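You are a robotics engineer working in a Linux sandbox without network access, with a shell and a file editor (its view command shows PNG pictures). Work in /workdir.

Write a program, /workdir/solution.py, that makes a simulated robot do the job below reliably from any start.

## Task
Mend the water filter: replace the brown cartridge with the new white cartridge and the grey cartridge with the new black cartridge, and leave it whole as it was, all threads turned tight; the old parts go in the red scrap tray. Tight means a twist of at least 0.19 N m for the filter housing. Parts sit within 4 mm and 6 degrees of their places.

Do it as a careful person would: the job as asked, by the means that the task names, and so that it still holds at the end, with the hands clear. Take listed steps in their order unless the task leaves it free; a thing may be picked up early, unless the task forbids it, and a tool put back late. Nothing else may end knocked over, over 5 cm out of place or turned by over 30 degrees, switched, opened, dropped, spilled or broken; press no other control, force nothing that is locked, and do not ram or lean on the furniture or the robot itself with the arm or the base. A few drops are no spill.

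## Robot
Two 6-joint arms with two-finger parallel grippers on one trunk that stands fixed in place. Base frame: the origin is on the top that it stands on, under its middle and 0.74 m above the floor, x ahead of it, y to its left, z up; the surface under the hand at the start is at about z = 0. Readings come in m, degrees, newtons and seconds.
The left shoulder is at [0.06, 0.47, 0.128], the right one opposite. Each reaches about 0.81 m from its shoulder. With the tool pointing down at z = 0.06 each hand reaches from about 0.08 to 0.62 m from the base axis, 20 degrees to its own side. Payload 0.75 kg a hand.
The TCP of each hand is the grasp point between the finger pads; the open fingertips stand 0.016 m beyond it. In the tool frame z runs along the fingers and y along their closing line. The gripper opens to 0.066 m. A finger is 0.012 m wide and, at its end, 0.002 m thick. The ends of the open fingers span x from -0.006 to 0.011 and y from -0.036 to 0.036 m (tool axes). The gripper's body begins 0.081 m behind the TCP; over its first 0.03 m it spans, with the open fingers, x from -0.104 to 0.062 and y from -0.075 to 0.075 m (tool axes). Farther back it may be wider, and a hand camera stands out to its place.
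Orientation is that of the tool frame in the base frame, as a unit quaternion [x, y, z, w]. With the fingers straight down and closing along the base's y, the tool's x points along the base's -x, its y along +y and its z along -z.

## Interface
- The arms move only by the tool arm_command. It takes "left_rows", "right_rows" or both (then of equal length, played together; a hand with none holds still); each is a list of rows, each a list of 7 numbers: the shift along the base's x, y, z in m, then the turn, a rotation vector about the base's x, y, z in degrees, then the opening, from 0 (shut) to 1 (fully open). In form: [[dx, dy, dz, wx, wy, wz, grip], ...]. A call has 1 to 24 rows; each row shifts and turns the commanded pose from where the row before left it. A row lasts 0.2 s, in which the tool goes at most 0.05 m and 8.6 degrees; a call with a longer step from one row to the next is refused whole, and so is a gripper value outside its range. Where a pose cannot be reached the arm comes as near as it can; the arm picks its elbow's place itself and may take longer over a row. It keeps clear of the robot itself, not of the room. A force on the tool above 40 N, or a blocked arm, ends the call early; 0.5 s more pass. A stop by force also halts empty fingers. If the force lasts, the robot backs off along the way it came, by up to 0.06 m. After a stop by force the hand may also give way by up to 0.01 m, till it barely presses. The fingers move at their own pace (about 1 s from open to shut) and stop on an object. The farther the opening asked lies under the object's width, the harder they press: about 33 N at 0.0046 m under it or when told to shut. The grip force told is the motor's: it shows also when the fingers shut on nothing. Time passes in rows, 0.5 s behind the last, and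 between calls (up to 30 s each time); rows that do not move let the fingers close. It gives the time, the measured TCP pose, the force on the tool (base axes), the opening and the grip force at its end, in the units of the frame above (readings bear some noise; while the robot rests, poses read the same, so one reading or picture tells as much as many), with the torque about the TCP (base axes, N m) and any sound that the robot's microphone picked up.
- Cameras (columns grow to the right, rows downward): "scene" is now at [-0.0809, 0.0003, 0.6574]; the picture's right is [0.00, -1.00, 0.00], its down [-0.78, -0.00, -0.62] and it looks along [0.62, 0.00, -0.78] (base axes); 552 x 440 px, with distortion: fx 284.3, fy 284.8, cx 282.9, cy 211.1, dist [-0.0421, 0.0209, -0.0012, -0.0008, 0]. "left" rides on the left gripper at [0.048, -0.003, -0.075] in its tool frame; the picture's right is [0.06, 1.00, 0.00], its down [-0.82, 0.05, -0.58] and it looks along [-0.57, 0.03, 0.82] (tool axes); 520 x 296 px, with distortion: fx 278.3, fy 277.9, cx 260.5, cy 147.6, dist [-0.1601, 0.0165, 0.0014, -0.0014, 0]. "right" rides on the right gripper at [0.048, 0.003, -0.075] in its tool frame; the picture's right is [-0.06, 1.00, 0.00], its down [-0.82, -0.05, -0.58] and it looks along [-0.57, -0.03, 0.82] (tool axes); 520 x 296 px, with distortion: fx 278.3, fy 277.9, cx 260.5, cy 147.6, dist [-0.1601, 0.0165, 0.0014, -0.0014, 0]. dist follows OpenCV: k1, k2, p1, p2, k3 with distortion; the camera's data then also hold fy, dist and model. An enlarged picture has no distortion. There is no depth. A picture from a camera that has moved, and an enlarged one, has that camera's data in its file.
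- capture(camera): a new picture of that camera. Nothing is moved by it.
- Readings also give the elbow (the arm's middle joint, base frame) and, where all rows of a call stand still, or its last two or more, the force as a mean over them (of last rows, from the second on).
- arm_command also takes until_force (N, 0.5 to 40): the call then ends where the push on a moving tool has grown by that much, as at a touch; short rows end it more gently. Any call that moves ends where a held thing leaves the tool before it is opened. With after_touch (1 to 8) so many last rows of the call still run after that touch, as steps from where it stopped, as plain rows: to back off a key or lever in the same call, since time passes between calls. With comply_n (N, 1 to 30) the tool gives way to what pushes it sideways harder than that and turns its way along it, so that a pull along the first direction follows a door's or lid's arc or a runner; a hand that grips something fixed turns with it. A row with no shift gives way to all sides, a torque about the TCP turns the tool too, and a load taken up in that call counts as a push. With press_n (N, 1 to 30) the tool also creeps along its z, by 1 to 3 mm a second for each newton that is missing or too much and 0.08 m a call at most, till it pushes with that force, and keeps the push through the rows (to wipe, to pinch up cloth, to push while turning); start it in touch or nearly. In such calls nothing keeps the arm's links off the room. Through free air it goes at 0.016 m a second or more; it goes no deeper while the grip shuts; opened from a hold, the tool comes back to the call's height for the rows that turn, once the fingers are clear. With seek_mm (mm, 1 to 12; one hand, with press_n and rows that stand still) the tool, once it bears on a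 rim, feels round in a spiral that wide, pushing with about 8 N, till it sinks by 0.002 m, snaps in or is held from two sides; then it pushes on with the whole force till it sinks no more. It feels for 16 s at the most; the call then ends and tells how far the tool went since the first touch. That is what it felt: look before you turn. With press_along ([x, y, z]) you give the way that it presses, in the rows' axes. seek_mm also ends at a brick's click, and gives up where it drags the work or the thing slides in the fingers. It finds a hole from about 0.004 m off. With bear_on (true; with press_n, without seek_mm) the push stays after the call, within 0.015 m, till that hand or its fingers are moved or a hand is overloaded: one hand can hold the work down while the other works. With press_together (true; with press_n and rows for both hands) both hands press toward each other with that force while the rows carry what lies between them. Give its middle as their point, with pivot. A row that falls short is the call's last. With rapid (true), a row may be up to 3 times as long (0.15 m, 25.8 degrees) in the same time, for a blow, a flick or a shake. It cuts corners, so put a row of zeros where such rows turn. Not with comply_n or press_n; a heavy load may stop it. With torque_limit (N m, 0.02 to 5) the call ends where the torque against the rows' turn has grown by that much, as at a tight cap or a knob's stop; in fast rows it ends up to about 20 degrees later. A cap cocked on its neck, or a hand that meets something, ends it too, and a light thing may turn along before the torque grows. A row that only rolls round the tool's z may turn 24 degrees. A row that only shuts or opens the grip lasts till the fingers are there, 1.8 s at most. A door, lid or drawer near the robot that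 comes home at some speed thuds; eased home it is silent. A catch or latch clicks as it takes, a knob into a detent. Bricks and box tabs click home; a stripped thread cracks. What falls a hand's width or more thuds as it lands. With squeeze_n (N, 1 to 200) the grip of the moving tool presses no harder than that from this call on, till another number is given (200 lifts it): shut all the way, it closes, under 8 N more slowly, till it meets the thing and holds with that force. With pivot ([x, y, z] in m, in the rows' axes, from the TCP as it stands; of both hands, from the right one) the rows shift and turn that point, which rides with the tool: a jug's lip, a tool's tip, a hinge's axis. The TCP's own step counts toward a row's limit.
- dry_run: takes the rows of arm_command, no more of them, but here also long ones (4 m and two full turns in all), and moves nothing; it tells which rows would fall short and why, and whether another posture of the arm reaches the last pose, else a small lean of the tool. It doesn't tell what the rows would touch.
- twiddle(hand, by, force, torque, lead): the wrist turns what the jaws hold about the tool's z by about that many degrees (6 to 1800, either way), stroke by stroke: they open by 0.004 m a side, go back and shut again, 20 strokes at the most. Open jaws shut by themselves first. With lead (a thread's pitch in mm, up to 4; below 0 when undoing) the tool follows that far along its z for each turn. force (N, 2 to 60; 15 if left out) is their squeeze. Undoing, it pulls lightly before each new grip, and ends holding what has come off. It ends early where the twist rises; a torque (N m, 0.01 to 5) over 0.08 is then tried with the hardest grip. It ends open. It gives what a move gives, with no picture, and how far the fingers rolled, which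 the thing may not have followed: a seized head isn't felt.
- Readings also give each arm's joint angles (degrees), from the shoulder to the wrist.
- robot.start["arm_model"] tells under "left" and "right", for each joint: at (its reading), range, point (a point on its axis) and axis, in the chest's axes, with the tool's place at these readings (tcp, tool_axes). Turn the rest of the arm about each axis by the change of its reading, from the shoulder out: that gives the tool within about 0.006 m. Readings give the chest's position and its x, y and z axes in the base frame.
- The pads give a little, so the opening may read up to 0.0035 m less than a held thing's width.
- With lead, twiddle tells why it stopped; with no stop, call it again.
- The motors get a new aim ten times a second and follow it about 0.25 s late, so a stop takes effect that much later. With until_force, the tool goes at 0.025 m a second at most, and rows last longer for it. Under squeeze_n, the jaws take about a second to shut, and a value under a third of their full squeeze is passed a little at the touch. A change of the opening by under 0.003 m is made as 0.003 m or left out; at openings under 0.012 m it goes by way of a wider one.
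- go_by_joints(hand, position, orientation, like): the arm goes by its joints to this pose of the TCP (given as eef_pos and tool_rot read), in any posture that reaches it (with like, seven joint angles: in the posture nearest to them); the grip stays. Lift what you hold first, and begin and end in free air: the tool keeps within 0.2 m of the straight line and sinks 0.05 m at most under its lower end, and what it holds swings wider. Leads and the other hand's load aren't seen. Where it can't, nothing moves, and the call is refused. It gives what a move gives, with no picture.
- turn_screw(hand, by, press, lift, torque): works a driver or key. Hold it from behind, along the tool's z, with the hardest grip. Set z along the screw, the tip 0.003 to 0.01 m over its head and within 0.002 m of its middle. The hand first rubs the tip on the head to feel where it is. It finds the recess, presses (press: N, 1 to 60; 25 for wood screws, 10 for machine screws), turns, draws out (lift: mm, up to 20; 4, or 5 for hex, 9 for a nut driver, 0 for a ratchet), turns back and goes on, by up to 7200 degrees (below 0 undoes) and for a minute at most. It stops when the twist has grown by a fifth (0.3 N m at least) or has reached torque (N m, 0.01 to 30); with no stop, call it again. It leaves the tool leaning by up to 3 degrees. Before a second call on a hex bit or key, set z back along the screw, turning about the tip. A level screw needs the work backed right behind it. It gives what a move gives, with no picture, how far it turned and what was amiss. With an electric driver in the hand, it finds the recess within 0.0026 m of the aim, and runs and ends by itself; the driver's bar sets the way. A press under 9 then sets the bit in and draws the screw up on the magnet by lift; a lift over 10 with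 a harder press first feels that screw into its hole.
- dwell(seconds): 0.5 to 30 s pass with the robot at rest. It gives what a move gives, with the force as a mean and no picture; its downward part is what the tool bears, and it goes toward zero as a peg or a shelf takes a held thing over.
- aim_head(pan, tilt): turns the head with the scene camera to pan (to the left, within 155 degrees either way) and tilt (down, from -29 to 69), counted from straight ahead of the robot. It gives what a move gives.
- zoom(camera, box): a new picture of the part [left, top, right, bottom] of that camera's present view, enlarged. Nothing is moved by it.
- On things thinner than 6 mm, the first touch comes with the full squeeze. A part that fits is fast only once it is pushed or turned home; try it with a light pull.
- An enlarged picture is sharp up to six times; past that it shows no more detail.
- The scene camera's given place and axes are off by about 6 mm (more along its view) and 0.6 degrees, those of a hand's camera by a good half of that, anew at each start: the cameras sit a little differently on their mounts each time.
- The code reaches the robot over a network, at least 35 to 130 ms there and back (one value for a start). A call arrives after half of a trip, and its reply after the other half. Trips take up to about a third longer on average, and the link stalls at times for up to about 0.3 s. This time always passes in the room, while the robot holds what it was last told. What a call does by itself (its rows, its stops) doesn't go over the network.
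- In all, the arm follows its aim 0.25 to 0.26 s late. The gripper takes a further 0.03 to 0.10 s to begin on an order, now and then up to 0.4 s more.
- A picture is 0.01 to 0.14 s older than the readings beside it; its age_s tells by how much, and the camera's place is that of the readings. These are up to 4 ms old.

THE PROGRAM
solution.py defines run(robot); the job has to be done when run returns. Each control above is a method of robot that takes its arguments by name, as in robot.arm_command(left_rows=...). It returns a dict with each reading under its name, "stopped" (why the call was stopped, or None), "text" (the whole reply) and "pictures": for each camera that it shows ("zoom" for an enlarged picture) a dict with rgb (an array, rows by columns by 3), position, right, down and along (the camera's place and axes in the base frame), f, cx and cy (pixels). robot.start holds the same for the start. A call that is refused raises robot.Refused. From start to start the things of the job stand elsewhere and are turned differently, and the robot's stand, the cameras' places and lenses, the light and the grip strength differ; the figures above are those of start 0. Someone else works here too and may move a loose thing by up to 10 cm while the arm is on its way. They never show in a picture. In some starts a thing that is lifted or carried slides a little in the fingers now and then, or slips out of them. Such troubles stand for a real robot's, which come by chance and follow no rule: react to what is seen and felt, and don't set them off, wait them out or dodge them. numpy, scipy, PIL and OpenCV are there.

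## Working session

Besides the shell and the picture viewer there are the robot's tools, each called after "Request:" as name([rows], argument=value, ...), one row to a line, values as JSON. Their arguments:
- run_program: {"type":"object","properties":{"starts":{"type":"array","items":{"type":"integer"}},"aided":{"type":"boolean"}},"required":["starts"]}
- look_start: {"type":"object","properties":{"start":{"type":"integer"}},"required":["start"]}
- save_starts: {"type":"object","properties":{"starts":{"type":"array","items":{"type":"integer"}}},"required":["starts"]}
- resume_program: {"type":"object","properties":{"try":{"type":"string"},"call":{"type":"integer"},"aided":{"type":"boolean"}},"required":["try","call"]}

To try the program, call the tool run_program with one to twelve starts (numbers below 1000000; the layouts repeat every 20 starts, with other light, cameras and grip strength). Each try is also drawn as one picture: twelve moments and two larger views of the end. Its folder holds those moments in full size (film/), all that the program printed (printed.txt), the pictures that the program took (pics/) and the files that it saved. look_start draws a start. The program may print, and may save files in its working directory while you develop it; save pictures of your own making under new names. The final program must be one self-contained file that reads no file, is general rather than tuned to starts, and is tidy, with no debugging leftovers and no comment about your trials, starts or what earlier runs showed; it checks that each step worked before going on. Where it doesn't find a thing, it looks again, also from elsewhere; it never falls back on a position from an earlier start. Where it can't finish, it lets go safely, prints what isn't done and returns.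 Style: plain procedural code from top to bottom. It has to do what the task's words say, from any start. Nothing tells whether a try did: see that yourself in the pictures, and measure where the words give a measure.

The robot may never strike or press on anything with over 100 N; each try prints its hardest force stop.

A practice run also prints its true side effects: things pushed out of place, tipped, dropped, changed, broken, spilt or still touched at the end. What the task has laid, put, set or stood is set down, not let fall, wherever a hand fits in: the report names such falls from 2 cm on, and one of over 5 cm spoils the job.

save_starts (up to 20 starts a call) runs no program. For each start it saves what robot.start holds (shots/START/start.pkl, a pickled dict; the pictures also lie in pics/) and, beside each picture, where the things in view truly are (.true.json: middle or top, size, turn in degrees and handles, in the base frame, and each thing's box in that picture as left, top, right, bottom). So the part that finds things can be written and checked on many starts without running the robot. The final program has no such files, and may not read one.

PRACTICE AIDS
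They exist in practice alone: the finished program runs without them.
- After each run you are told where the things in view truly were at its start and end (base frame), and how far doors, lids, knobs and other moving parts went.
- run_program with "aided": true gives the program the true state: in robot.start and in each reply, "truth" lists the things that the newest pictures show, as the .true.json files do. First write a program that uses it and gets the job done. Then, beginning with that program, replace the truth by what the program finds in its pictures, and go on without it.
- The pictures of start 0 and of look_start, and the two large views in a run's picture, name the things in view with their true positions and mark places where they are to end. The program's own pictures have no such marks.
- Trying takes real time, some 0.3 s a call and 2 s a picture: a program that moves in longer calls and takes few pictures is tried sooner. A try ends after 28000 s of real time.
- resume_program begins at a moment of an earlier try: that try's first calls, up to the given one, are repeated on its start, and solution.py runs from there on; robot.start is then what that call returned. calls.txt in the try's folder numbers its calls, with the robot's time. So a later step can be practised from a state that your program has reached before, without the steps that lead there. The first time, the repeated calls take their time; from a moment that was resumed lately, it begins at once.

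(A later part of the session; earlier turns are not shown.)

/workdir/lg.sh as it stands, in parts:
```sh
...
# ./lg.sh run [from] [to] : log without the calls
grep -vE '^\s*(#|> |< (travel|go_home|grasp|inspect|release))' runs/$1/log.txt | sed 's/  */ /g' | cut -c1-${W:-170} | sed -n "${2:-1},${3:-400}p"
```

```bash
cd /workdir && cat src/d_find.py
```

```text
# ----------------------------------------------------------------------------- finding things

TABLE = ((-0.1, 0.72), (-0.72, 0.72))  # the stretch in x and y that is searched


def rest_poses(kind, lying):
    """The ways in which a thing can rest on the table."""
    if not lying:
        headings = {'cover': range(0, 180, 6), 'tray': range(0, 180, 8), 'leaflet': range(-30, 31, 4)}
        return [spin(heading) for heading in headings.get(kind, [0])]
    if kind in CARTRIDGES:
        return [spin(heading) @ frame((-0.06, 0, 0.022), (0, np.pi / 2, 0)) for heading in range(0, 180, 10)]
    if kind == 'housing':
        return [spin(heading) @ frame((-0.067, 0, 0.0405), (0, np.pi / 2 + 0.094, 0)) for heading in range(0, 360, 10)]
    return []


def candidates(view, name, rests, stretch):
    """The few poses on the table at which a thing's outline fits a picture best."""
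    back, tile, found = inv(eye(view)), 0.06, []
    parts = SHAPES[things[name]['kind']]
    height = UP * apply(rests[0], [part['middle'] for part in parts])[:, 2].mean()
    colour = [part['colour'] for part in parts if part['colour']][-1]
    to_colour = cv2.distanceTransform((~looks(view['rgb'], colour)).astype(np.uint8), cv2.DIST_L2, 3)
    offsets = grid(*[(np.arange(10) - 4.5) * tile / 10] * 2, [0])
    for middle in grid(*[np.arange(low + tile / 2, high + tile / 2, tile) for low, high in stretch], [0]):
        seen = apply(back, np.vstack([middle, middle + offsets]) + height)
        spots = pixels(view, seen)
        column, row = np.clip(spots[0], 0, np.array(to_colour.shape[::-1]) - 1).astype(int)
        away = to_colour[row, column] + norm(spots[0] - (column, row))
        if seen[0, 2] < 0.05 or away > 0.1 * view['f'][0] / seen[0, 2]:
            continue
        for rest in rests:
            pose = frame(middle) @ rest
            scores = shift_scores(view, outline(view, {name: back @ pose}, [name]), spots[1:] - spots[0])
            found.append((scores.max(), middle + offsets[scores.argmax()] + height, rest))
    best = []
    for score, middle, rest in sorted(found, key=lambda entry: -entry[0]):
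        if score < 0.3 or len(best) == 5:
            break
        if all(norm(middle - other) > 0.03 for other, _ in best) and gaps(middle[None], [name, 'tray'])[0] > 0.005:
            best.append((middle, frame(middle * (1, 1, 0)) @ rest))
    return [pose for _, pose in best]


def try_pose(view, name, on, place):
    """Whether a closer look finds the thing at this place; if so, it is recorded there."""
    before = dict(things[name])
    note(name, on, place)
    parts = SHAPES[things[name]['kind']]
    corners = apply(place, np.vstack([part['corners'] for part in parts]))
    half = 0.03 + 1.3 * norm(corners - corners.mean(0), axis=1).max()
    if fit([enlarge(view['camera'], corners.mean(0), half)], name, 0.012, strict=True) == 'seen':
        return True
    things[name] = before
    return False


def search(view, name, fallen=False):
    """Looks for a thing all over a picture: standing on the table or else fallen over."""
    for lying in (False, True)[:1 + fallen]:
        rests = rest_poses(things[name]['kind'], lying)
        for pose in candidates(view, name, rests, TABLE) if rests else []:
            if try_pose(view, name, 'table', pose):
                return True
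    return False


def look_in_seat(name):
    """Fits a part that is on the filter to an enlarged picture."""
    return fit([enlarge('scene', place_of(name)[:3, 3] + 0.05 * UP, 0.15)], name, 0.01)


def is_in_seat(view, name):
    """Whether a lost part is in its seat, if no other part is."""
    if name not in state['seat']:
        return False
    place = anchor('filter') @ state['seat'][name]
    taken = things[name]['kind'] in CARTRIDGES and gaps(apply(place, [(0, 0, 0.09)]))[0] < 0
    return not taken and try_pose(view, name, 'socket', place)


def survey():
    """Checks in a new picture that all loose things are where they were. Gives those that are not."""
    view = take('scene')
    gone = [name for name in things if things[name]['on'] == 'table' and name != 'robot'
            and not is_in_place(view, name)]
    for name in gone:
        things[name]['on'] = None
    for name in gone:
        search(view, name)
    return gone


def is_in_place(view, name):
    before = place_of(name)
    return fit([view], name) != 'gone' and norm(place_of(name)[:3, 3] - before[:3, 3]) < 0.02


def viewpoints(hand, target, count):
    """Well spread tool frames from which the hand's camera sees a point, clear of the fingers."""
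    tools = np.array([frame((x, y, z)) @ spin(heading) @ leaning(tilt) for x, y, z, heading, tilt in
                      grid(target[0] + np.arange(-0.2, 0.11, 0.05), target[1] + np.arange(-0.2, 0.21, 0.05),
                           (0.28, 0.33), range(-150, 151, 20), (0, 15, 30))])
    seen = np.array([apply(inv(tool @ state['camera'][hand]), [target])[0] for tool in tools])
    slope = seen[:, :2] / seen[:, 2:]
    tools = tools[(abs(slope[:, 0]) < 0.25) & (slope[:, 1] > -0.35) & (slope[:, 1] < -0.05) & (strain(hand, tools) < 2)]
    tools = tools[room(hand, tools, 0.066) > 0.045]
    traits = np.hstack([tools[:, :3, 3] / 0.15, tools[:, :3, 1], tools[:, :3, 2] * 2])
    chosen = [int(strain(hand, tools).argmin())] if len(tools) else []
    while 0 < len(chosen) < count:
        chosen.append(int(norm(traits[:, None] - traits[chosen], axis=-1).min(1).argmax()))
    return sorted(tools[chosen], key=lambda tool: tool[0, 1])


def look_from(hand, tool):
    travel(hand, tool, 0.02)
    ask('dwell', seconds=0.5)
    return take(hand)


def locate(name):
    """Makes sure that a thing's place is known, looking with the hands too if need be."""
    if things[name]['on']:
        return
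    view = take('scene')
    if is_in_seat(view, name) or search(view, name, fallen=True):
        return
    for x, y in grid((0.12, -0.12), (0.1, -0.1, 0.3, -0.3)):
        target = anchor('filter')[:3, 3] + (x, y, 0.06)
        hand = 'left' if target[1] > 0 else 'right'
        found = any(search(look_from(hand, tool), name, fallen=True) for tool in viewpoints(hand, target, 1))
        go_home(hand)
        if found:
            return
    raise Trouble(f'the {name} is not to be found')


def find_filter():
    """Finds the filter by its cover, and then fits all of it."""
    view = take('scene')
    rests = [spin(heading) @ frame((0, 0, COVER_SEAT)) for heading in range(-36, 37, 6)]
    for pose in candidates(view, 'cover', rests, ((0.15, 0.57), (-0.36, 0.36))):
        state['errors'][FILTER] = pose[0, 3], pose[1, 3], np.arctan2(pose[1, 0], pose[0, 0])
        for name in ('filter', 'cover', 'left housing', 'right housing'):
            things[name]['on'] = 'filter'
        if fit([enlarge('scene', pose[:3, 3] - 0.03 * UP, 0.19)], 'filter', 0.02) == 'seen':
            return
        for name in ('filter', 'cover', 'left housing', 'right housing'):
            things[name]['on'] = None
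    raise Trouble('the filter is not to be found')


def find_fingers(hand):
    """Learns from the open fingertips how the hand's camera sits."""
    things['fingers'] = {'kind': 'fingers', 'on': hand, 'pose': np.eye(4)}
    take(hand)
    fit([enlarge(hand, apply(anchor(hand), [(0, 0, 0.012)])[0], 0.06)], 'fingers', 0.012)
    del things['fingers']


def calibrate(hand, count):
    """Learns the arm's errors from views of the filter."""
    tools = viewpoints(hand, anchor('filter')[:3, 3] + 0.13 * UP, count)
    seen = 0
    for tool in tools:
        seen += fit([look_from(hand, tool)], 'filter', 0.015 if seen > 1 else 0.045) == 'seen'
    go_home(hand)
    if seen < 3:
        raise Trouble(f'the {hand} hand does not make out the filter')
```

```bash
cd /workdir && sed -n 1,420p src/e_job.py
```

```text
# ------------------------------------------------------------------------ picking and placing

TILTS = range(0, 61, 5)


def grips(kind):
    """The tool frames, in a thing's own frame, with which it can be held, and their tilts."""
    return [(tilt, frame((0, 0, PINCH[kind])) @ spin(heading) @ leaning(tilt) @ frame((-0.003, 0, -0.008)))
            for tilt in TILTS for heading in ((90, -90) if kind == 'cover' else (0,))]


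def symmetries(kind):
    """The turns that leave a thing as it is."""
    turns = [np.eye(4)] if kind == 'cover' else [spin(heading) for heading in range(0, 360, 15)]
    if kind in CARTRIDGES:
        turns += [frame((0, 0, 0.12), (np.pi, 0, 0)) @ turn for turn in turns]
    return np.array(turns)


def lift_height(kind, on):
    """How far a thing has to rise to be free of its seat."""
    if on == 'table':
        return 0.05
    return {'cover': 0.06, 'housing': 0.118}.get(kind, 0.04)


def best_pose(hand, name, grip, poses, on, costs=0.0):
    """Of these poses of a thing, and their turns, the one at which this grip suits the hand best."""
    kind = things[name]['kind']
    turns = symmetries(kind)
    costs = np.repeat(np.zeros(len(poses)) + costs, len(turns))
    poses = (np.array(poses).reshape(-1, 1, 4, 4) @ turns).reshape(-1, 4, 4)
    stages = np.array([raised(poses @ grip, lift_height(kind, on) * share) for share in (0, 0.5, 1)])
    costs = costs + strain(hand, stages).max(0) + 30 * (poses @ grip)[:, 2, 1] ** 2
    order = np.argsort(costs)[:min(np.isfinite(costs).sum(), 60)]
    if not len(order):
        return np.inf, None
    gap = room(hand, stages[:, order].reshape(-1, 4, 4), open_for(kind), skip=[name]).reshape(3, -1).min(0)
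    costs = costs[order] + crowding(gap)
    return costs.min(), poses[order[costs.argmin()]]


def open_for(kind):
    return 0.036 if kind == 'cover' else 0.066


def free_spots(name):
    """Poses on bare, visible table for a thing to stand at, and how cramped each is."""
    view, cell = state['bare view'], 0.005
    cells = grid(*[np.arange(low, high, cell) for low, high in TABLE], [0])
    shape = (len(np.arange(*TABLE[0], cell)), -1)
    tones = tone(colours(view, pixels(view, apply(inv(eye(view)), cells)).reshape(*shape, 2)))
    wood = np.nanmedian(tones[(norm(cells - (0.3, 0, 0), axis=1) < 0.35).reshape(shape)], 0)
    bare = norm((tones - wood) * (1, 0.7, 0.3), axis=-1) < 0.2
    bare = cv2.medianBlur(np.pad(bare, 1).astype(np.uint8), 3)
    margin = cv2.distanceTransform(bare, cv2.DIST_L2, 3)[1:-1, 1:-1] * cell
    kind = things[name]['kind']
    poses = np.array([frame((x, y, 0)) @ spin(heading) for x, y, heading in
                      grid(np.arange(0.1, 0.57, 0.03), np.arange(-0.6, 0.61, 0.03),
                           range(0, 360, 30) if kind == 'cover' else [0])])
    feet = apply(poses, SKIN[kind][SKIN[kind][:, 2] < 0.003] + 0.02 * UP)
    index = np.clip(((feet[..., :2] - np.array(TABLE)[:, 0]) / cell).astype(int), 0, np.array(margin.shape) - 1)
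    free = margin[index[..., 0], index[..., 1]].min(1)
    poses, feet, free = poses[free > 0.02], feet[free > 0.02], free[free > 0.02]
    gap = gaps(feet.reshape(-1, 3), [name]).reshape(feet.shape[:2]).min(1)
    costs = (np.maximum(0.05 - free, 0) / 0.03) ** 2 + (np.maximum(0.09 - gap, 0) / 0.03) ** 2
    return poses[gap > 0.035], costs[gap > 0.035]


def destinations(name, where):
    """The poses that will do for a thing, their costs, and what it is then on."""
    if where == 'tray':
        spots = grid((-0.03, 0, 0.03), (-0.045, 0, 0.045), [TRAY_FLOOR])
        poses = np.array([place_of('tray') @ frame(spot) for spot in spots])
        gap = gaps(poses[:, :3, 3] + 0.02 * UP, [name, 'tray'])
        costs = 20 * abs(spots[:, 0]) + 2 * (spots[:, 1] == 0) + 100 * np.maximum(0.06 - gap, 0)
        return poses[gap > 0.035], costs[gap > 0.035], 'table'
    if where == 'table':
        poses, costs = free_spots(name)
        in_the_middle = np.maximum(0.3 - abs(poses[:, 1, 3]), 0) / 0.1
        return poses, costs + in_the_middle + 2 * norm(poses[:, :2, 3] - place_of(name)[:2, 3], axis=1), 'table'
    return [anchor('filter') @ state['seat'][name]], np.zeros(1), 'socket'


def plan(name, where):
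    """Chooses the hand and the grip. Where no grip will do at both ends, also gives the grip
    with which the thing is to be taken on from the table."""
    kind, on = things[name]['kind'], things[name]['on']
    poses, costs, then_on = destinations(name, where)
    options = []
    for hand in HANDS:
        for tilt, grip in grips(kind):
            picking, pose = best_pose(hand, name, grip, [place_of(name)], on)
            placing = best_pose(hand, name, grip, poses, then_on, costs)[0]
            options.append({'hand': hand, 'grip': grip, 'pose': pose, 'picking': picking + (tilt / 30) ** 2,
                            'placing': placing + (tilt / 30) ** 2})
    direct = min(options, key=lambda option: option['picking'] + option['placing'])
    first, second = [min(options, key=lambda option: option[key]) for key in ('picking', 'placing')]
    if not np.isfinite(first['picking'] + second['placing']):
        raise Trouble(f'no hand can move the {name}')
    if direct['picking'] + direct['placing'] < first['picking'] + second['placing'] + 7:
        return direct, None
    return first, second


def drawn_back(hand, tool, far):
    """A tool frame drawn back along the fingers, leaning outward where the arm's reach needs it."""
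    leans = np.linspace(0, 8 * far, 11)
    side = joints(hand, tool)[1][1]
    tools = np.array([about(tool[:3, 3], -side * lean) @ tool @ frame((0, 0, -far)) for lean in leans])
    return tools[(np.maximum(strain(hand, tools), 2) + 10 * leans).argmin()]


def approach(hand, name, grip):
    """Brings the open fingers round a thing, looking at it again on the way."""
    set_fingers(hand, open_for(things[name]['kind']))
    travel(hand, drawn_back(hand, place_of(name) @ grip, 0.065))
    for far in (0.028, 0.0):
        before = place_of(name)
        found = fit([take(hand)], name, 0.02 if far else 0.0, known=not far)
        if found != 'seen' and fit([take('scene')], name, known=True) == 'gone' and found == 'gone':
            raise Trouble(f'the {name} is not where it was')
        things[name]['pose'] = things[name]['pose'] @ turn_back(before, place_of(name), things[name]['kind'])
        if norm(difference(before, place_of(name))[0]) > 0.008:
            settle(hand, drawn_back(hand, place_of(name) @ grip, 0.065), 0.003)
        settle(hand, drawn_back(hand, place_of(name) @ grip, far), 0.003 if far else 0.002, step=0.012, turn_step=4)


def turn_back(before, after, kind):
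    """Undoes any turn of a round thing about its own axis, which no picture can tell."""
    turn = inv(after) @ before
    return np.eye(4) if kind == 'cover' else spin(np.degrees(np.arctan2(turn[1, 0], turn[0, 0])))


def is_holding(hand, name):
    return abs(state['reply'][hand + '_opening'] - WIDTH[things[name]['kind']]) < 0.006


def grasp(hand, name):
    set_fingers(hand, 0)
    if not is_holding(hand, name):
        raise Trouble(f'the {hand} hand has no hold of the {name}')


def inspect(hand, name, closely=True):
    """Measures how a held thing sits in the fingers."""
    if not is_holding(hand, name):
        raise Trouble(f'the {name} has slipped')
    views = [take(hand)]
    if closely:
        views.append(enlarge('scene', apply(place_of(name), [(0, 0, 0.04)])[0], 0.15))
    return fit(views, name, 0.012) == 'seen'


def slide(hand, name, base, height):
    """Takes a held thing straight up or down, to some height over a pose."""
    tool = base @ inv(things[name]['pose'])
    now = anchor(hand)[2, 3] - tool[2, 3]
    for stage in np.linspace(now, height, int(abs(height - now) / 0.03) + 2)[1:]:
        settle(hand, raised(tool, stage), 0.002, step=0.008)


def pick(hand, name, pose, grip):
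    kind, on = things[name]['kind'], things[name]['on']
    note(name, on, pose)
    approach(hand, name, grip)
    grasp(hand, name)
    start = place_of(name)
    note(name, hand, start)
    if kind == 'housing' and on != 'table':
        turn_hand(hand, grip, 12)
    for _ in range(7 if kind == 'cover' else 4):
        nudge(hand, 0.01 * UP)
        if place_of(name)[2, 3] > start[2, 3] + 0.008:
            break
    else:
        note(name, on, start)
        raise Trouble(f'the {name} does not come up')
    slide(hand, name, start, lift_height(kind, on))
    inspect(hand, name, closely=False)


def release(hand, name, on):
    """Lets go of a thing that bears on something, and draws the hand back."""
    place = place_of(name)
    nudge(hand, 0.008 * UP)
    set_fingers(hand, open_for(things[name]['kind']))
    note(name, on, place)
    back_off(hand)


def back_off(hand):
    tool = anchor(hand)
    move(hand, [drawn_back(hand, tool, far) for far in (0.015, 0.03, 0.05)], step=0.012, turn_step=4)
    settle(hand, drawn_back(hand, tool, 0.05), 0.006)


def carry(hand, name, where, onward=None):
    """Carries a held thing to above a place that is free, and gives that place."""
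    for _ in range(4):
        poses, costs, on = destinations(name, 'table' if onward else where)
        if onward:
            poses, costs = free_spots(name)
            tools = poses[:, None] @ symmetries(things[name]['kind']) @ onward['grip']
            costs = costs + strain(onward['hand'], raised(tools, 0.05)).min(1)
        cost, goal = best_pose(hand, name, inv(things[name]['pose']), poses, on, costs)
        if not np.isfinite(cost):
            raise Trouble(f'the {hand} hand cannot reach a place for the {name}')
        travel(hand, raised(goal, lift_height(things[name]['kind'], on)) @ inv(things[name]['pose']), 0.003)
        if on != 'table' or not survey():
            return goal, on
    raise Trouble(f'the place for the {name} keeps changing')


def set_down(hand, name, goal):
    inspect(hand, name)
    slide(hand, name, goal, 0.02)
    if lower(hand, goal @ inv(things[name]['pose'])) > 0.01:
        raise Trouble(f'something is under the {name}')
    place = place_of(name)
    release(hand, name, 'table')
    note(name, 'table', frame((place - goal)[:3, 3] * (1, 1, 0)) @ goal)


def seat(hand, name, goal):
    """Puts a held part in its seat on the filter, feeling for the way in where it has to."""
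    kind = things[name]['kind']
    near = {'cover': 0.028, 'housing': 0.02}.get(kind, 0.036)
    inspect(hand, name)
    settle(hand, raised(goal, lift_height(kind, 'socket')) @ inv(things[name]['pose']))
    for _ in range(4):
        inspect(hand, name)
        slide(hand, name, goal, near)
        inspect(hand, name)
        settle(hand, raised(goal, near) @ inv(things[name]['pose']))
        state['heard'] = ''
        left = lower(hand, goal @ inv(things[name]['pose']))
        if left > 0.0015 + 0.0025 * (kind in CARTRIDGES) or kind == 'cover':
            send(hand, [np.zeros(6)] * 2, expected=['sank', 'felt', 'gave up', 'snap'],
                 press_n={'cover': 20, 'housing': 8}.get(kind, 5), seek_mm=6, press_along=[0, 0, -1])
        inspect(hand, name)
        left = place_of(name)[2, 3] - goal[2, 3]
        if 'snap' in state['heard'] if kind == 'cover' else -0.004 < left < 0.002 + 0.003 * (kind in CARTRIDGES):
            if kind == 'housing':
                turn_hand(hand, inv(things[name]['pose']), -23)
            release(hand, name, 'socket')
            return note(name, 'filter' if kind == 'cover' else 'socket', goal)
        slide(hand, name, goal, near)
    raise Trouble(f'the {name} does not go into its seat')


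def put(hand, name, where, onward=None):
    goal, on = carry(hand, name, where, onward)
    (set_down if on == 'table' else seat)(hand, name, goal)
    go_home(hand)


def is_at(name, where):
    kind, on = things[name]['kind'], things[name]['on']
    if where == 'tray':
        middle = apply(inv(place_of('tray')) @ place_of(name), [(0, 0, 0.06)])[0]
        return on == 'table' and (abs(middle[:2]) < (0.07, 0.085)).all()
    if where == 'table':
        return on == 'table'
    if on != 'socket' or kind == 'cover':
        return on == 'filter'
    if look_in_seat(name) == 'gone':
        things[name]['on'] = None
        locate(name)
    shift, turn = difference(state['seat'][name], things[name]['pose'])
    return things[name]['on'] == 'socket' and norm(shift[:2]) < 0.004 and shift[2] < 0.003 and norm(turn[:2]) < 0.07


def bring(name, where):
    """Brings a thing to the table, the tray or its seat, by way of the table if no hand reaches both."""
    for _ in range(4):
        survey()
        state['bare view'] = state['views']['scene']
        for needed in [name] + ['tray'] * (where == 'tray'):
            locate(needed)
        if is_at(name, where):
            return
        if things[name]['kind'] == 'housing' and things[name]['on'] != 'table':
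            unscrew(name)
        option, onward = plan(name, where)
        go_home(HANDS[option['hand'] == 'left'])
        pick(option['hand'], name, option['pose'], option['grip'])
        put(option['hand'], name, where, onward)
    raise Trouble(f'the {name} does not stay where it is put')


# ------------------------------------------------------------------------------------ threads

def on_neck(name, height):
    """Records that a housing sits this high on its neck. Gives the frame of its foot."""
    height = np.clip(height, HOUSING_TIGHT, HOUSING_LOOSE)
    things[name].update(on='socket', pose=frame((*state['seat'][name][:2, 3], height)))
    return frame(place_of(name)[:3, 3])


def thread_height(name):
    """Measures how high a housing sits on its neck."""
    things[name]['on'] = 'socket'
    if look_in_seat(name) == 'gone':
        raise Trouble(f'the {name} is not on its neck')
    return things[name]['pose'][2, 3]


def plan_strokes(name):
    """The hand, the grip and the sweep (degrees) that suit turning a housing on its neck."""
    foot, best = frame(place_of(name)[:3, 3] * (1, 1, 0) + HOUSING_LOOSE * UP), (np.inf,)
    for hand in HANDS:
        for tilt in (0, 3, 6, 10, 15, 20, 25):
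            grip = frame((0, 0, PINCH['housing'])) @ leaning(tilt) @ frame((0, 0, -0.008))
            for middle, sweep in grid(range(-120, 121, 15), (190, 150, 120, 90)):
                tools = np.array([foot @ spin(middle + sweep * share) @ grip for share in np.linspace(-0.5, 0.5, 9)])
                cost = strain(hand, tools).max() + tilt * sweep / 700 + 600 / sweep
                if cost < best[0]:
                    cost += crowding(room(hand, raised(tools, -0.009), 0.066, skip=[name]).min() + 0.01)
                    best = min(best, (cost, hand, spin(middle) @ grip, sweep), key=lambda option: option[0])
    if not np.isfinite(best[0]):
        raise Trouble(f'no hand can turn the {name}')
    return best[1:]


def reach_for_knob(name, way):
    """Brings a hand to a housing that is to be turned left (way 1) or right (-1)."""
    hand, grip, sweep = plan_strokes(name)
    foot = on_neck(name, thread_height(name))
    grip = spin(-way * sweep / 2) @ grip
    approach(hand, name, inv(place_of(name)) @ foot @ grip)
    return hand, grip, way * sweep


def turn_hand(hand, grip, degrees, rise=0.0, **options):
    """Turns the hand about the axis of what it has in this grip. Gives True if the twist stopped it."""
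    foot = anchor(hand) @ inv(grip)
    return move(hand, [foot @ frame(rise * share * UP) @ spin(degrees * share) @ grip
                       for share in np.linspace(0, 1, int(abs(degrees) / 24) + 2)[1:]], lead=0, **options)


def stroke(hand, name, grip, sweep, **options):
    """Takes hold of a housing's knob and turns it by sweep degrees, following the thread."""
    height = things[name]['pose'][2, 3]
    start = on_neck(name, height) @ grip
    way = np.sign(sweep)
    done = (way * (heading_of(anchor(hand)) - heading_of(start)) + 60) % 360 - 60
    if done > 10:
        turn_hand(hand, grip, -way * done, turn_step=8.4)
    shift, turn = difference(anchor(hand), start)
    if norm(shift) > 0.0025 or norm(turn[:2]) > 0.03:
        settle(hand, start, 0.002)
    grasp(hand, name)
    rise = on_neck(name, height + sweep / 360 * THREAD_PITCH)[2, 3] - height
    return turn_hand(hand, grip, sweep, rise, **options)


def unscrew(name):
    """Turns a housing till it has risen to the end of its thread, and half a turn more."""
    hand, grip, sweep = reach_for_knob(name, 1)
    for _ in range(6):
        height = thread_height(name)
        on_neck(name, height)
        at_end = height > HOUSING_LOOSE - 0.0012
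        for _ in range(int(np.ceil((150 if at_end else min((HOUSING_LOOSE - height) / THREAD_PITCH, 1.5) * 360) / sweep))):
            stroke(hand, name, grip, sweep, turn_step=8.4)
            set_fingers(hand, 0.066)
        if at_end:
            return back_off(hand)
    raise Trouble(f'the {name} does not come loose')


def tighten(name):
    hand, grip, sweep = reach_for_knob(name, -1)
    for _ in range(int(1900 / -sweep)):
        on_neck(name, thread_height(name))
        nearly_home = things[name]['pose'][2, 3] < HOUSING_TIGHT + 0.003
        stopped = stroke(hand, name, grip, sweep, turn_step=2.7 if nearly_home else 6.1,
                         torque_limit=0.3, expected=['torque'])
        for _ in range(8 if stopped else 0):
            if state['reply'][hand + '_ft_torque'][2] > TIGHTENING:
                break
            turn_hand(hand, grip, -1.5)
        twist = state['reply'][hand + '_ft_torque'][2]
        set_fingers(hand, 0.066)
        if twist > TIGHTENING:
            if thread_height(name) > HOUSING_TIGHT + 0.0015:
                raise Trouble(f'the {name} jams before it is home')
            on_neck(name, HOUSING_TIGHT)
            things[name]['on'] = 'filter'
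            back_off(hand)
            return go_home(hand)
    raise Trouble(f'the {name} does not get tight')


# ------------------------------------------------------------------------------------ the job

def begin(robot):
    start = robot.start
    state.clear()
    things.clear()
    state.update(robot=robot, reply=start, views={}, heard='', errors=np.zeros(MOVE.stop), doubt=np.diag(FIRST_DOUBT ** 2),
                 grip=dict.fromkeys(HANDS, 1.0), lag=dict.fromkeys(HANDS, np.zeros(6)),
                 seat={'cover': frame((0, 0, COVER_SEAT))})
    state['shoulder'] = {hand: np.add(start['chest position'], start['arm_model'][hand]['point'][1]) for hand in HANDS}
    state['aim'] = {hand: reading(hand) for hand in HANDS}
    state['camera'] = {hand: inv(reading(hand)) @ as_view(hand, start['pictures'][hand])['told'] for hand in HANDS}
    for kind in ('filter', 'cover', 'tray', 'leaflet', 'robot'):
        things[kind] = {'kind': kind, 'on': 'table' if kind == 'robot' else None, 'pose': np.eye(4)}
    for kind in CARTRIDGES:
        things[kind + ' cartridge'] = {'kind': kind, 'on': None, 'pose': np.eye(4)}
    things['cover']['pose'] = state['seat']['cover']
    for side, y in zip(HANDS, SOCKETS):
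        things[side + ' housing'] = {'kind': 'housing', 'on': None, 'pose': frame((0, y, HOUSING_TIGHT))}
        state['seat'][side + ' housing'] = frame((0, y, HOUSING_LOOSE))


def get_ready():
    for hand in HANDS:
        go_home(hand)
```

```bash
cd /workdir && sed -n '421,$p' src/e_job.py; cat dev/tail.py
```

```text
    ask('aim_head', pan=0, tilt=54)
    find_filter()
    for hand in HANDS:
        find_fingers(hand)
    look_round()
    for hand in HANDS:
        calibrate(hand, 5)


def look_round():
    view = take('scene')
    for name in ('tray', 'leaflet', 'black cartridge', 'white cartridge'):
        if not things[name]['on']:
            search(view, name)


def take_cover_off():
    if things['cover']['on'] == 'filter':
        things['cover']['on'] = 'socket'
    bring('cover', 'table')
    look_round()
    for hand in HANDS:
        calibrate(hand, 5)
    tell_cartridges_apart()


def tell_cartridges_apart():
    """Sees through the clear housings which socket holds the brown cartridge."""
    view = enlarge('scene', anchor('filter')[:3, 3] + 0.11 * UP, 0.15)
    redness = []
    for y in SOCKETS:
        points = apply(inv(eye(view)) @ anchor('filter'), grid([-0.02], y + np.linspace(-0.008, 0.008, 5), np.linspace(0.085, 0.11, 5)))
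        redness.append(np.median(tone(colours(view, pixels(view, points)[None]))[0] @ (1, -1, 0)))
    for (old, new), y in zip((('brown', 'white'), ('grey', 'black')), SOCKETS[::1 if redness[0] > redness[1] else -1]):
        things[old + ' cartridge'].update(on='socket', pose=frame((0, y, CARTRIDGE_SEAT)))
        state['seat'][old + ' cartridge'] = state['seat'][new + ' cartridge'] = frame((0, y, CARTRIDGE_SEAT))


def put_housing_on(name):
    bring(name, 'seat')
    tighten(name)


def free_hand(hand):
    """Brings a hand home after trouble. What it holds is left in its seat or stood on the table."""
    name = load_of(hand)
    if name and not is_holding(hand, name):
        things[name]['on'] = None
    elif name:
        place, kind = place_of(name), things[name]['kind']
        shift = difference(anchor('filter') @ state['seat'].get(name, frame(UP)), place)[0]
        if norm(shift[:2]) < 0.005 and shift[2] < 0.004:
            release(hand, name, 'socket')
        else:
            if norm(shift[:2]) < 0.03 or place[2, 3] < 0.03:
                slide(hand, name, place, max(lift_height(kind, 'socket') - shift[2], 0) if norm(shift[:2]) < 0.03 else 0.04)
            put(hand, name, 'table')
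    elif norm(reading(hand)[:3, 3] - HOME[hand][:3, 3]) > 0.04:
        set_fingers(hand, min(state['reply'][hand + '_opening'] + 0.028, 0.066))
        back_off(hand)
    go_home(hand)


def recover():
    for _ in range(3):
        try:
            ask('dwell', seconds=1.5)
            for hand in sorted(HANDS, key=lambda side: not load_of(side)):
                free_hand(hand)
            return True
        except Trouble as trouble:
            print(f'While freeing the hands: {trouble}')
    return False


def let_go():
    """Sets down whatever is still held, right where it is."""
    for hand in filter(load_of, HANDS):
        name = load_of(hand)
        try:
            lower(hand, raised(anchor(hand), -place_of(name)[2, 3]))
            release(hand, name, 'table')
        except Trouble as trouble:
            print(f'While letting go of the {name}: {trouble}')


def attempt(step, *arguments):
    """Does a step. After trouble it frees the hands, looks again and tries anew."""
    for _ in range(5):
        try:
            step(*arguments)
            return True
        except Trouble as trouble:
            print(f'Trouble: {trouble}')
            if not recover():
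                break
    return False


STEPS = [('finding the filter', get_ready),
         ('taking the cover off', take_cover_off),
         ('taking the left housing off', bring, 'left housing', 'table'),
         ('taking the right housing off', bring, 'right housing', 'table'),
         ('scrapping the brown cartridge', bring, 'brown cartridge', 'tray'),
         ('fitting the white cartridge', bring, 'white cartridge', 'seat'),
         ('scrapping the grey cartridge', bring, 'grey cartridge', 'tray'),
         ('fitting the black cartridge', bring, 'black cartridge', 'seat'),
         ('screwing the left housing on', put_housing_on, 'left housing'),
         ('screwing the right housing on', put_housing_on, 'right housing'),
         ('putting the cover on', bring, 'cover', 'seat')]


def run(robot):
    begin(robot)
    work(0)


def work(first):
    for number, (_, step, *arguments) in list(enumerate(STEPS))[first:]:
        if not attempt(step, *arguments):
            let_go()
            print('Not done: ' + ', '.join(entry[0] for entry in STEPS[number:]))
            return
    print('The filter is mended.')


# ======================================================================== DEV TAIL (not final)
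import time as _time, traceback as _tb, pickle as _pk, os as _os, base64 as _b64, zlib as _zl
np.set_printoptions(precision=4, suppress=True, linewidth=220)
D = {'n': 0, 'depth': 0, 'truth': [], 'k': 0, 'log': None, 'views': []}
TRUE_NAME = {'cover': 'white filter cover', 'housing': 'filter housing', 'tray': 'red scrap tray', 'leaflet': 'leaflet', **{c: c + ' cartridge' for c in CARTRIDGES}}
HALF = {'cover': 0.036, 'housing': 0.067, 'tray': 0.02, 'leaflet': 0.133, **dict.fromkeys(CARTRIDGES, 0.06)}
def L(*a):
    if D['log'] is None: D['log'] = open('log.txt', 'w')
    print('  ' * D['depth'] + ' '.join(str(x) for x in a), file=D['log'], flush=True)
def _err(name):
    th = things.get(name)
    if not th or not th['on'] or th['kind'] not in TRUE_NAME: return ''
    P = place_of(name); c = apply(P, [(0, 0, HALF[th['kind']])])[0]
    ts = [t for t in D['truth'] if t['name'] == TRUE_NAME[th['kind']] and 'centre' in t]
    s = 'c=%s tilt=%.1f' % (c.round(4), angle(P[:3, 2], UP))
    if th['kind'] in ('cover', 'tray', 'leaflet'): s += ' yaw=%.1f' % np.degrees(np.arctan2(P[1, 0], P[0, 0]))
    if ts:
        t = min(ts, key=lambda t: norm(c - t['centre']))
        s += ' ERR=%s ttilt=%s tyaw=%s' % (((c - t['centre']) * 1000).round(1), t['tilt'], t['yaw'])
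    return s
_ask = ask
def ask(control, **k):
    r = _ask(control, **k); D['n'] += 1
    if 'truth' in r: D['truth'] = r['truth']
    if 'left_eef_pos' in r: D.setdefault('calls', []).append((D['n'], control, k, {a: b for a, b in r.items() if a not in ('pictures', 'text', 'truth')}))
    if 'left_eef_pos' in r:
        h = 'left' if 'left_rows' in k or k.get('hand') == 'left' else 'right'
        rows = np.array(k.get(h + '_rows', np.zeros((1, 7))))
        extra = [l for l in r['text'].split('\n') if not l.startswith(('clock', 'left_', 'right_', 'chest', 'head', 'left joints', 'right joints')) and l.strip()]
        L('#%d' % D['n'], control[:5], h[0], 't=%.1f' % r['clock'], 'n=%d' % len(rows), 'd', (rows[:, :3].sum(0) * 1000).round(1), rows[:, 3:6].sum(0).round(1), 'p', np.array(r[h + '_eef_pos']),
          'F', r[h + '_wrist_force'], 'T', r[h + '_ft_torque'], 'o', r[h + '_opening'], {a: b for a, b in k.items() if 'rows' not in a} or '', r['stopped'] or '', str(extra)[:300] if extra else '')
    return r
def overlay(view, names, errors=None, loose=None):
    errors = state['errors'] if errors is None else errors
    im = cv2.resize(view['rgb'].astype(np.uint8), None, fx=2, fy=2, interpolation=cv2.INTER_LINEAR)
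    poses = seen_poses(view, errors, [n for n in things if things[n]['on'] and n != 'robot'], loose)
    for n, colour, pts, nr in outline(view, poses, [n for n in things if things[n]['on']]):
        for u, v in pixels(view, pts):
            cv2.circle(im, (int(round((2 * u + 0.5) * 8)), int(round((2 * v + 0.5) * 8))), 8, (255, 0, 255) if n in names else (255, 255, 0), -1, cv2.LINE_AA, 3)
    return im
_fit = fit
def fit(views, name, *a, **k):
    t0 = _time.process_time(); D['k'] += 1
    snap = {'views': [dict(v, rgb=v['rgb'].astype(np.uint8)) for v in views], 'name': name, 'args': (a, k), 'things': {n: dict(t) for n, t in things.items()},
            'errors': state['errors'].copy(), 'doubt': state['doubt'].copy(), 'truth': D['truth'], 'reply': {q: state['reply'][q] for q in state['reply'] if q not in ('pictures', 'text')}, 'shoulder': state['shoulder']}
    r = _fit(views, name, *a, **k)
    L('FIT%03d' % D['k'], name, things[name]['on'], [v['camera'] + ('' if any(v['dist']) else 'Z') for v in views], '->', r, state.get('last fit', ''), _err(name if name != 'filter' else 'left housing'), 'cpu %.1f' % (_time.process_time() - t0))
    if D.get('keep', True):
        for v in snap['views']: v['rgb'] = cv2.imencode('.png', v['rgb'])[1]
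        _pk.dump(snap, open('fit%03d.pkl' % D['k'], 'wb'))
    return r
def checkpoint():
    keep = {k: v for k, v in state.items() if k not in ('robot', 'reply', 'views', 'bare view')}
    _pk.dump((keep, things), open('ck%04d.pkl' % D['n'], 'wb'))
def _wrap(fname, ck=False):
    f = globals()[fname]
    def g(*a, **k):
        if ck: checkpoint()
        t0 = _time.process_time()
        L('>', fname, *[x for x in a if isinstance(x, (str, int, float))], '(call %d)' % D['n']); D['depth'] += 1
        try:
            r = f(*a, **k)
        except Trouble as e:
            D['depth'] -= 1; L('!', fname, 'TROUBLE', e); raise
        D['depth'] -= 1
        show = r
        if fname == 'plan': show = [o and {q: (round(float(w), 2) if np.isscalar(w) and not isinstance(w, str) else w) for q, w in o.items() if np.isscalar(w)} for o in r]
        L('<', fname, 'cpu %.1f' % (_time.process_time() - t0), str(show)[:200].replace('\n', ' ') if isinstance(show, (str, float, bool, list)) else '', *[_err(x) for x in a if isinstance(x, str) and x in things])
        return r
    globals()[fname] = g
for _n in 'unscrew put find_filter find_fingers calibrate search survey locate plan approach pick carry set_down seat release go_home travel lower plan_strokes thread_height stroke inspect grasp recover'.split():
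    if _n in globals(): _wrap(_n)
for _n in 'bring tighten'.split(): _wrap(_n)
_attempt = attempt
def attempt(step, *a):
    checkpoint(); L('STEP', [i for i, e in enumerate(STEPS) if e[1] is step and e[2:] == a], step.__name__, a, '(call %d)' % D['n'])
    return _attempt(globals()[step.__name__] if step.__name__ in globals() else step, *a)
_run = run
def run(robot):
    D['truth'] = robot.start.get('truth', [])
    try:
        _run(robot)
    except Exception as e:
        L(_tb.format_exc()); print('FAILED', repr(e)[:200], [f.name for f in _tb.extract_tb(e.__traceback__) if f.name not in ('g', 'run')])
    _pk.dump(({a: b for a, b in robot.start.items() if a != 'pictures'}, D.get('calls')), open('calls.pkl', 'wb'))
    print('calls', D['n'], 'clock', state['reply']['clock'], 'cpu %.0f' % _time.process_time())
```

```bash
cd /workdir && ls runs | tail -8; for d in runs/027_start*; do echo $d; ls -l --time-style=full-iso $d | head -8; tail -3 $d/printed.txt; done; cat dev/sub.py dev/replay.py; df -h . | tail -1
```

```text
024_start1
025_start0
025_start1
026_start0
026_start1
027_start0
027_start1
027_start3
runs/027_start0
total 93084
-rw-r--r-- 1 agent agent  948641 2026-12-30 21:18:18.568066420 +0000 calls.pkl
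-rw-r--r-- 1 agent agent   19095 1970-01-01 00:00:00.000000000 +0000 calls.txt
-rw-r--r-- 1 agent agent   20328 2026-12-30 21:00:03.440464824 +0000 ck0000.pkl
-rw-r--r-- 1 agent agent   20449 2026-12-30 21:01:21.309963788 +0000 ck0045.pkl
-rw-r--r-- 1 agent agent   21021 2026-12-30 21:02:45.733122058 +0000 ck0121.pkl
-rw-r--r-- 1 agent agent   21018 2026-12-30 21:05:18.272811580 +0000 ck0219.pkl
-rw-r--r-- 1 agent agent   21018 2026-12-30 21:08:16.923048299 +0000 ck0345.pkl
The filter is mended.
calls 839 clock 1223.7 cpu 154
runs/027_start1
total 105536
-rw-r--r-- 1 agent agent 1024933 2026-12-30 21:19:51.988070886 +0000 calls.pkl
-rw-r--r-- 1 agent agent   20760 1970-01-01 00:00:00.000000000 +0000 calls.txt
-rw-r--r-- 1 agent agent   20328 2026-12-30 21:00:03.330979660 +0000 ck0000.pkl
-rw-r--r-- 1 agent agent   20449 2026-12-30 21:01:17.647532331 +0000 ck0046.pkl
-rw-r--r-- 1 agent agent   21021 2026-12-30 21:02:47.367132763 +0000 ck0125.pkl
-rw-r--r-- 1 agent agent   21018 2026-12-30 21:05:59.310878821 +0000 ck0249.pkl
-rw-r--r-- 1 agent agent   21018 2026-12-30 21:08:52.116828042 +0000 ck0368.pkl
Trouble: stopped in row 3 (right hand): the held thing left the tool; the commanded pose is now the measured one
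The filter is mended.
calls 909 clock 1323.6 cpu 167
runs/027_start3
total 120100
-rw-r--r-- 1 agent agent 1031575 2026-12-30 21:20:07.740071639 +0000 calls.pkl
-rw-r--r-- 1 agent agent   20848 1970-01-01 00:00:00.000000000 +0000 calls.txt
-rw-r--r-- 1 agent agent   20328 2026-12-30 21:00:03.197173321 +0000 ck0000.pkl
-rw-r--r-- 1 agent agent   20449 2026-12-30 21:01:20.259221422 +0000 ck0045.pkl
-rw-r--r-- 1 agent agent   21021 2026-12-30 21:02:49.694576201 +0000 ck0122.pkl
-rw-r--r-- 1 agent agent   21018 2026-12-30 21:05:27.525295277 +0000 ck0221.pkl
-rw-r--r-- 1 agent agent   21018 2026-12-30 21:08:13.627100618 +0000 ck0323.pkl
Trouble: the right hand has no hold of the right housing
The filter is mended.
calls 911 clock 1384.2 cpu 157
def sub(p,*pairs):
    p='/workdir/'+p; s=open(p).read()
    for a,b in pairs:
        assert s.count(a)==1,(p,s.count(a),a)
        s=s.replace(a,b)
    open(p,'w').write(s)
def cut(p,start,end,new):
    p='/workdir/'+p; s=open(p).read(); a=s.index(start); b=s.index(end,a) if end else len(s)
    open(p,'w').write(s[:a]+new+s[b:])
import sys, pickle, os, numpy as np, cv2, importlib.util
os.chdir('/workdir')
src = ''.join(open(f'src/{n}.py').read() for n in ('a_base', 'b_see', 'c_move', 'd_find', 'e_job')) + open('dev/tail.py').read()
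exec(compile(src, 'sol', 'exec'), globals())
D['keep'] = False; D['log'] = sys.stdout
def load(path):
    s = pickle.load(open(path, 'rb'))
    for v in s['views']: v['rgb'] = cv2.imdecode(v['rgb'], 1).astype(np.float32)
    things.clear(); things.update(s['things'])
    state.update(errors=s['errors'].copy(), doubt=s['doubt'].copy(), reply=s['reply'], shoulder=s['shoulder'], views={})
    D['truth'] = s['truth']
    return s
def refit(path):
    s = load(path)
    r = fit(s['views'], s['name'], *s['args'][0], **s['args'][1])
    return s, r
def sheet(ims, out, cols=2, width=1500):
    w = max(i.shape[1] for i in ims); h = max(i.shape[0] for i in ims)
    rows = (len(ims) + cols - 1) // cols
    M = np.zeros((h * rows, w * cols, 3), np.uint8)
    for k, im in enumerate(ims): M[(k // cols) * h:(k // cols) * h + im.shape[0], (k % cols) * w:(k % cols) * w + im.shape[1]] = im
    if M.shape[1] > width: M = cv2.resize(M, None, fx=width / M.shape[1], fy=width / M.shape[1], interpolation=cv2.INTER_AREA)
    cv2.imwrite(out, M[..., ::-1])
if __name__ == '__main__':
    ims = []
    run_dir = sys.argv[1]
    for k in sys.argv[2:]:
        s, r = refit(f'runs/{run_dir}/fit{int(k):03d}.pkl')
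        for v in s['views']:
            im = overlay(v, [s['name']]); cv2.putText(im, f"{k} {s['name']} {r}", (5, 25), 0, 0.9, (255, 0, 0), 2); ims.append(im)
    sheet(ims, 'pics/z.png', 1 if len(ims) == 1 else 2 if len(ims) <= 6 else 3)
/dev/vda        252G  3.2G   79G   4% /
```

```bash
cd /workdir && for s in 0 1 3; do grep -n "torque\|> tighten\|< tighten" runs/027_start$s/log.txt | sed 's/  */ /g' | awk '{print}' | cut -c1-260 | grep -o "tighten.*\|T \[[^]]*\]\|turn_step[^,]*\|the torque grew" | tr '\n' ' '; echo; echo; done; grep -n -A6 "the torque grew" runs/027_start0/log.txt | sed 's/  */ /g' | cut -c1-200
```

```text
tighten left housing (call 597) T [-0.02, -0.1, 0.09] T [0.24, 0.03, 0.05] T [0.08, 0.06, 0.06] T [0.57, 0.23, 0.06] T [0.12, 0.15, 0.05] T [0.38, 0.14, 0.07] T [0.43, -0.02, 0.05] T [0.06, 0.28, 0.05] T [0.95, -0.1, 0.07] T [0.47, -0.02, 0.06] T [-0.51, -0.66, 0.09] T [1.14, -0.02, 0.04] T [-0.14, 0.24, -0.08] the torque grew tighten cpu 4.2 c=[0.3323 0.1588 0.115 ] tilt=0.0 ERR=[ 2.3 -1.2 0. ] ttilt=0 tyaw=139.0 tighten right housing (call 716) T [0.0, 0.31, 0.09] T [0.22, -0.28, 0.12] T [-0.55, -0.38, 0.05] T [0.46, 0.28, 0.05] T [-0.02, 0.11, 0.11] T [-0.53, -0.59, 0.09] T [0.29, -0.11, 0.06] T [0.35, 0.02, 0.09] T [0.56, -0.18, 0.08] T [0.04, -0.32, 0.06] T [0.31, 0.17, 0.05] T [-0.03, -0.53, 0.09] T [0.58, 0.25, 0.12] T [0.28, -0.13, 0.03] the torque grew tighten cpu 5.4 c=[0.3323 0.0189 0.115 ] tilt=0.0 ERR=[ 2.3 -1.1 0. ] ttilt=0 tyaw=49.0 

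tighten left housing (call 652) T [0.53, -0.33, 0.09] T [0.64, 0.24, 0.09] T [0.71, 0.1, 0.11] T [1.01, -0.1, 0.07] T [0.15, 0.01, 0.13] T [0.25, 0.05, 0.1] T [-0.06, 0.68, 0.09] T [0.3, 0.0, 0.15] T [-0.17, 0.6, 0.08] T [0.5, 0.03, 0.07] T [0.66, 0.16, 0.12] T [0.26, 0.0, -0.12] the torque grew tighten cpu 5.2 c=[ 0.3826 -0.0386 0.115 ] tilt=0.0 ERR=[2.6 1.4 0. ] ttilt=0 tyaw=-37.0 tighten right housing (call 787) T [-0.53, 0.21, 0.06] T [-0.26, 0.52, 0.09] T [-0.41, 0.26, 0.1] T [-0.37, 0.25, 0.12] T [-0.28, 0.34, 0.09] T [-0.26, 0.47, 0.11] T [-0.04, 0.18, 0.06] T [-0.04, -0.06, 0.1] T [-0.26, 0.05, 0.08] T [-0.29, -0.51, 0.12] T [-0.37, 0.24, 0.08] T [-0.26, 0.65, 0.09] T [-0.46, 0.06, -0.39] the torque grew tighten cpu 4.9 c=[ 0.3834 -0.1785 0.115 ] tilt=0.0 ERR=[3.4 1.5 0. ] ttilt=0 tyaw=149.0 

tighten left housing (call 588) T [-0.29, -0.14, 0.08] T [0.39, -0.08, 0.09] T [-0.29, -0.93, 0.08] T [0.06, 0.16, 0.08] T [-0.28, -0.32, 0.08] T [0.22, 0.05, 0.09] T [-0.23, -0.84, 0.06] T [-0.03, -0.12, 0.02] T [0.91, -0.16, 0.08] T [-0.13, -0.78, 0.08] T [-1.05, -0.46, 0.07] T [0.77, 0.04, 0.07] T [0.0, 0.58, -0.27] the torque grew tighten cpu 4.2 c=[0.329 0.1043 0.115 ] tilt=0.0 ERR=[-1. -5.7 0. ] ttilt=0 tyaw=-160.0 tighten right housing (call 733) T [-0.04, -0.02, 0.12] T [0.06, 0.18, 0.12] T [0.93, 0.1, 0.09] T [0.02, 0.14, 0.07] T [1.04, 0.23, 0.02] T [1.02, -0.34, 0.1] T [-0.1, 0.37, 0.04] T [-0.42, 0.31, 0.06] T [-0.01, 0.49, 0.09] T [0.75, -0.5, 0.09] T [0.31, 0.47, 0.09] T [0.21, 0.43, 0.11] T [-0.37, 0.43, 0.09] tighten right housing (call 807) T [-0.23, 0.79, 0.13] T [0.33, -0.06, 0.09] T [0.41, -0.21, 0.14] T [-0.04, 0.46, 0.08] T [-0.11, -0.09, 0.17] T [-0.72, 0.31, -0.04] the torque grew tighten cpu 2.9 c=[ 0.3276 -0.0353 0.115 ] tilt=0.0 ERR=[-2.4 -5.3 0.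 ] ttilt=0 tyaw=149.0 

1335: #645 arm_c l t=944.8 n=24 d [ 0.1 -0.1 -0.3] [ -0.1 -0.2 -63.3] p [0.3317 0.1616 0.1824] F [3.2, -3.2, 3.4] T [-0.14, 0.24, -0.08] o 0.0381 {'torque_limit': 0.3} stopped in row 20 (left hand): t
1336- < stroke cpu 0.0 True c=[0.3324 0.1588 0.115 ] tilt=0.0 ERR=[ 2.4 -1.2 0. ] ttilt=0 tyaw=139.0
1337- #646 arm_c l t=945.5 n=1 d [0. 0. 0.] [-0. -0. -1.5] p [0.3317 0.1616 0.1824] F [0.2, 0.5, 0.6] T [0.04, 0.21, 0.21] o 0.0381 
1338- #647 arm_c l t=946.3 n=1 d [0. 0. 0.] [-0. -0. -1.5] p [0.3317 0.1616 0.1824] F [1.2, -3.9, 3.1] T [0.21, 0.15, 0.63] o 0.0381 
1339- #648 arm_c l t=947.4 n=1 d [0. 0. 0.] [0. 0. 0.] p [0.3318 0.1617 0.1824] F [0.5, -0.2, 0.4] T [0.07, 0.16, 0.02] o 0.066 
1340- > thread_height left housing (call 648)
1341- FIT228 left housing socket ['sceneZ'] -> seen m/v/w 131/137/184 sur 0 c=[0.3322 0.1587 0.115 ] tilt=0.1 ERR=[ 2.2 -1.3 0. ] ttilt=0 tyaw=139.0 cpu 0.4
--
1569: #773 arm_c l t=1151.0 n=24 d [-0. -0.1 -0.3] [ 0.7 -1.7 -63.3] p [0.3315 0.0224 0.1786] F [3.0, -6.7, 4.0] T [0.28, -0.13, 0.03] o 0.0379 {'torque_limit': 0.3} stopped in row 13 (left hand): the
1570- < stroke cpu 0.0 True c=[0.3323 0.0189 0.115 ] tilt=0.0 ERR=[ 2.3 -1.1 0. ] ttilt=0 tyaw=49.0
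1571- #774 arm_c l t=1151.8 n=1 d [0. 0. 0.] [-0. -0. -1.5] p [0.3316 0.0224 0.1786] F [-1.8, 0.5, -0.4] T [0.04, -0.35, 0.41] o 0.0379 
1572- #775 arm_c l t=1152.5 n=1 d [0. 0. 0.] [-0. -0. -1.5] p [0.3315 0.0224 0.1786] F [2.0, -5.5, 4.9] T [0.3, 0.24, 0.79] o 0.0379 
1573- #776 arm_c l t=1153.7 n=1 d [0. 0. 0.] [0. 0. 0.] p [0.3317 0.0221 0.1785] F [3.6, -5.3, 3.5] T [0.26, 0.22, -0.01] o 0.066 
1574- > thread_height right housing (call 776)
1575- FIT257 right housing socket ['sceneZ'] -> seen m/v/w 130/137/178 sur 0 c=[0.3319 0.0188 0.1152] tilt=0.1 ERR=[ 1.9 -1.2 0.2] ttilt=0 tyaw=49.0 cpu 0.4
```

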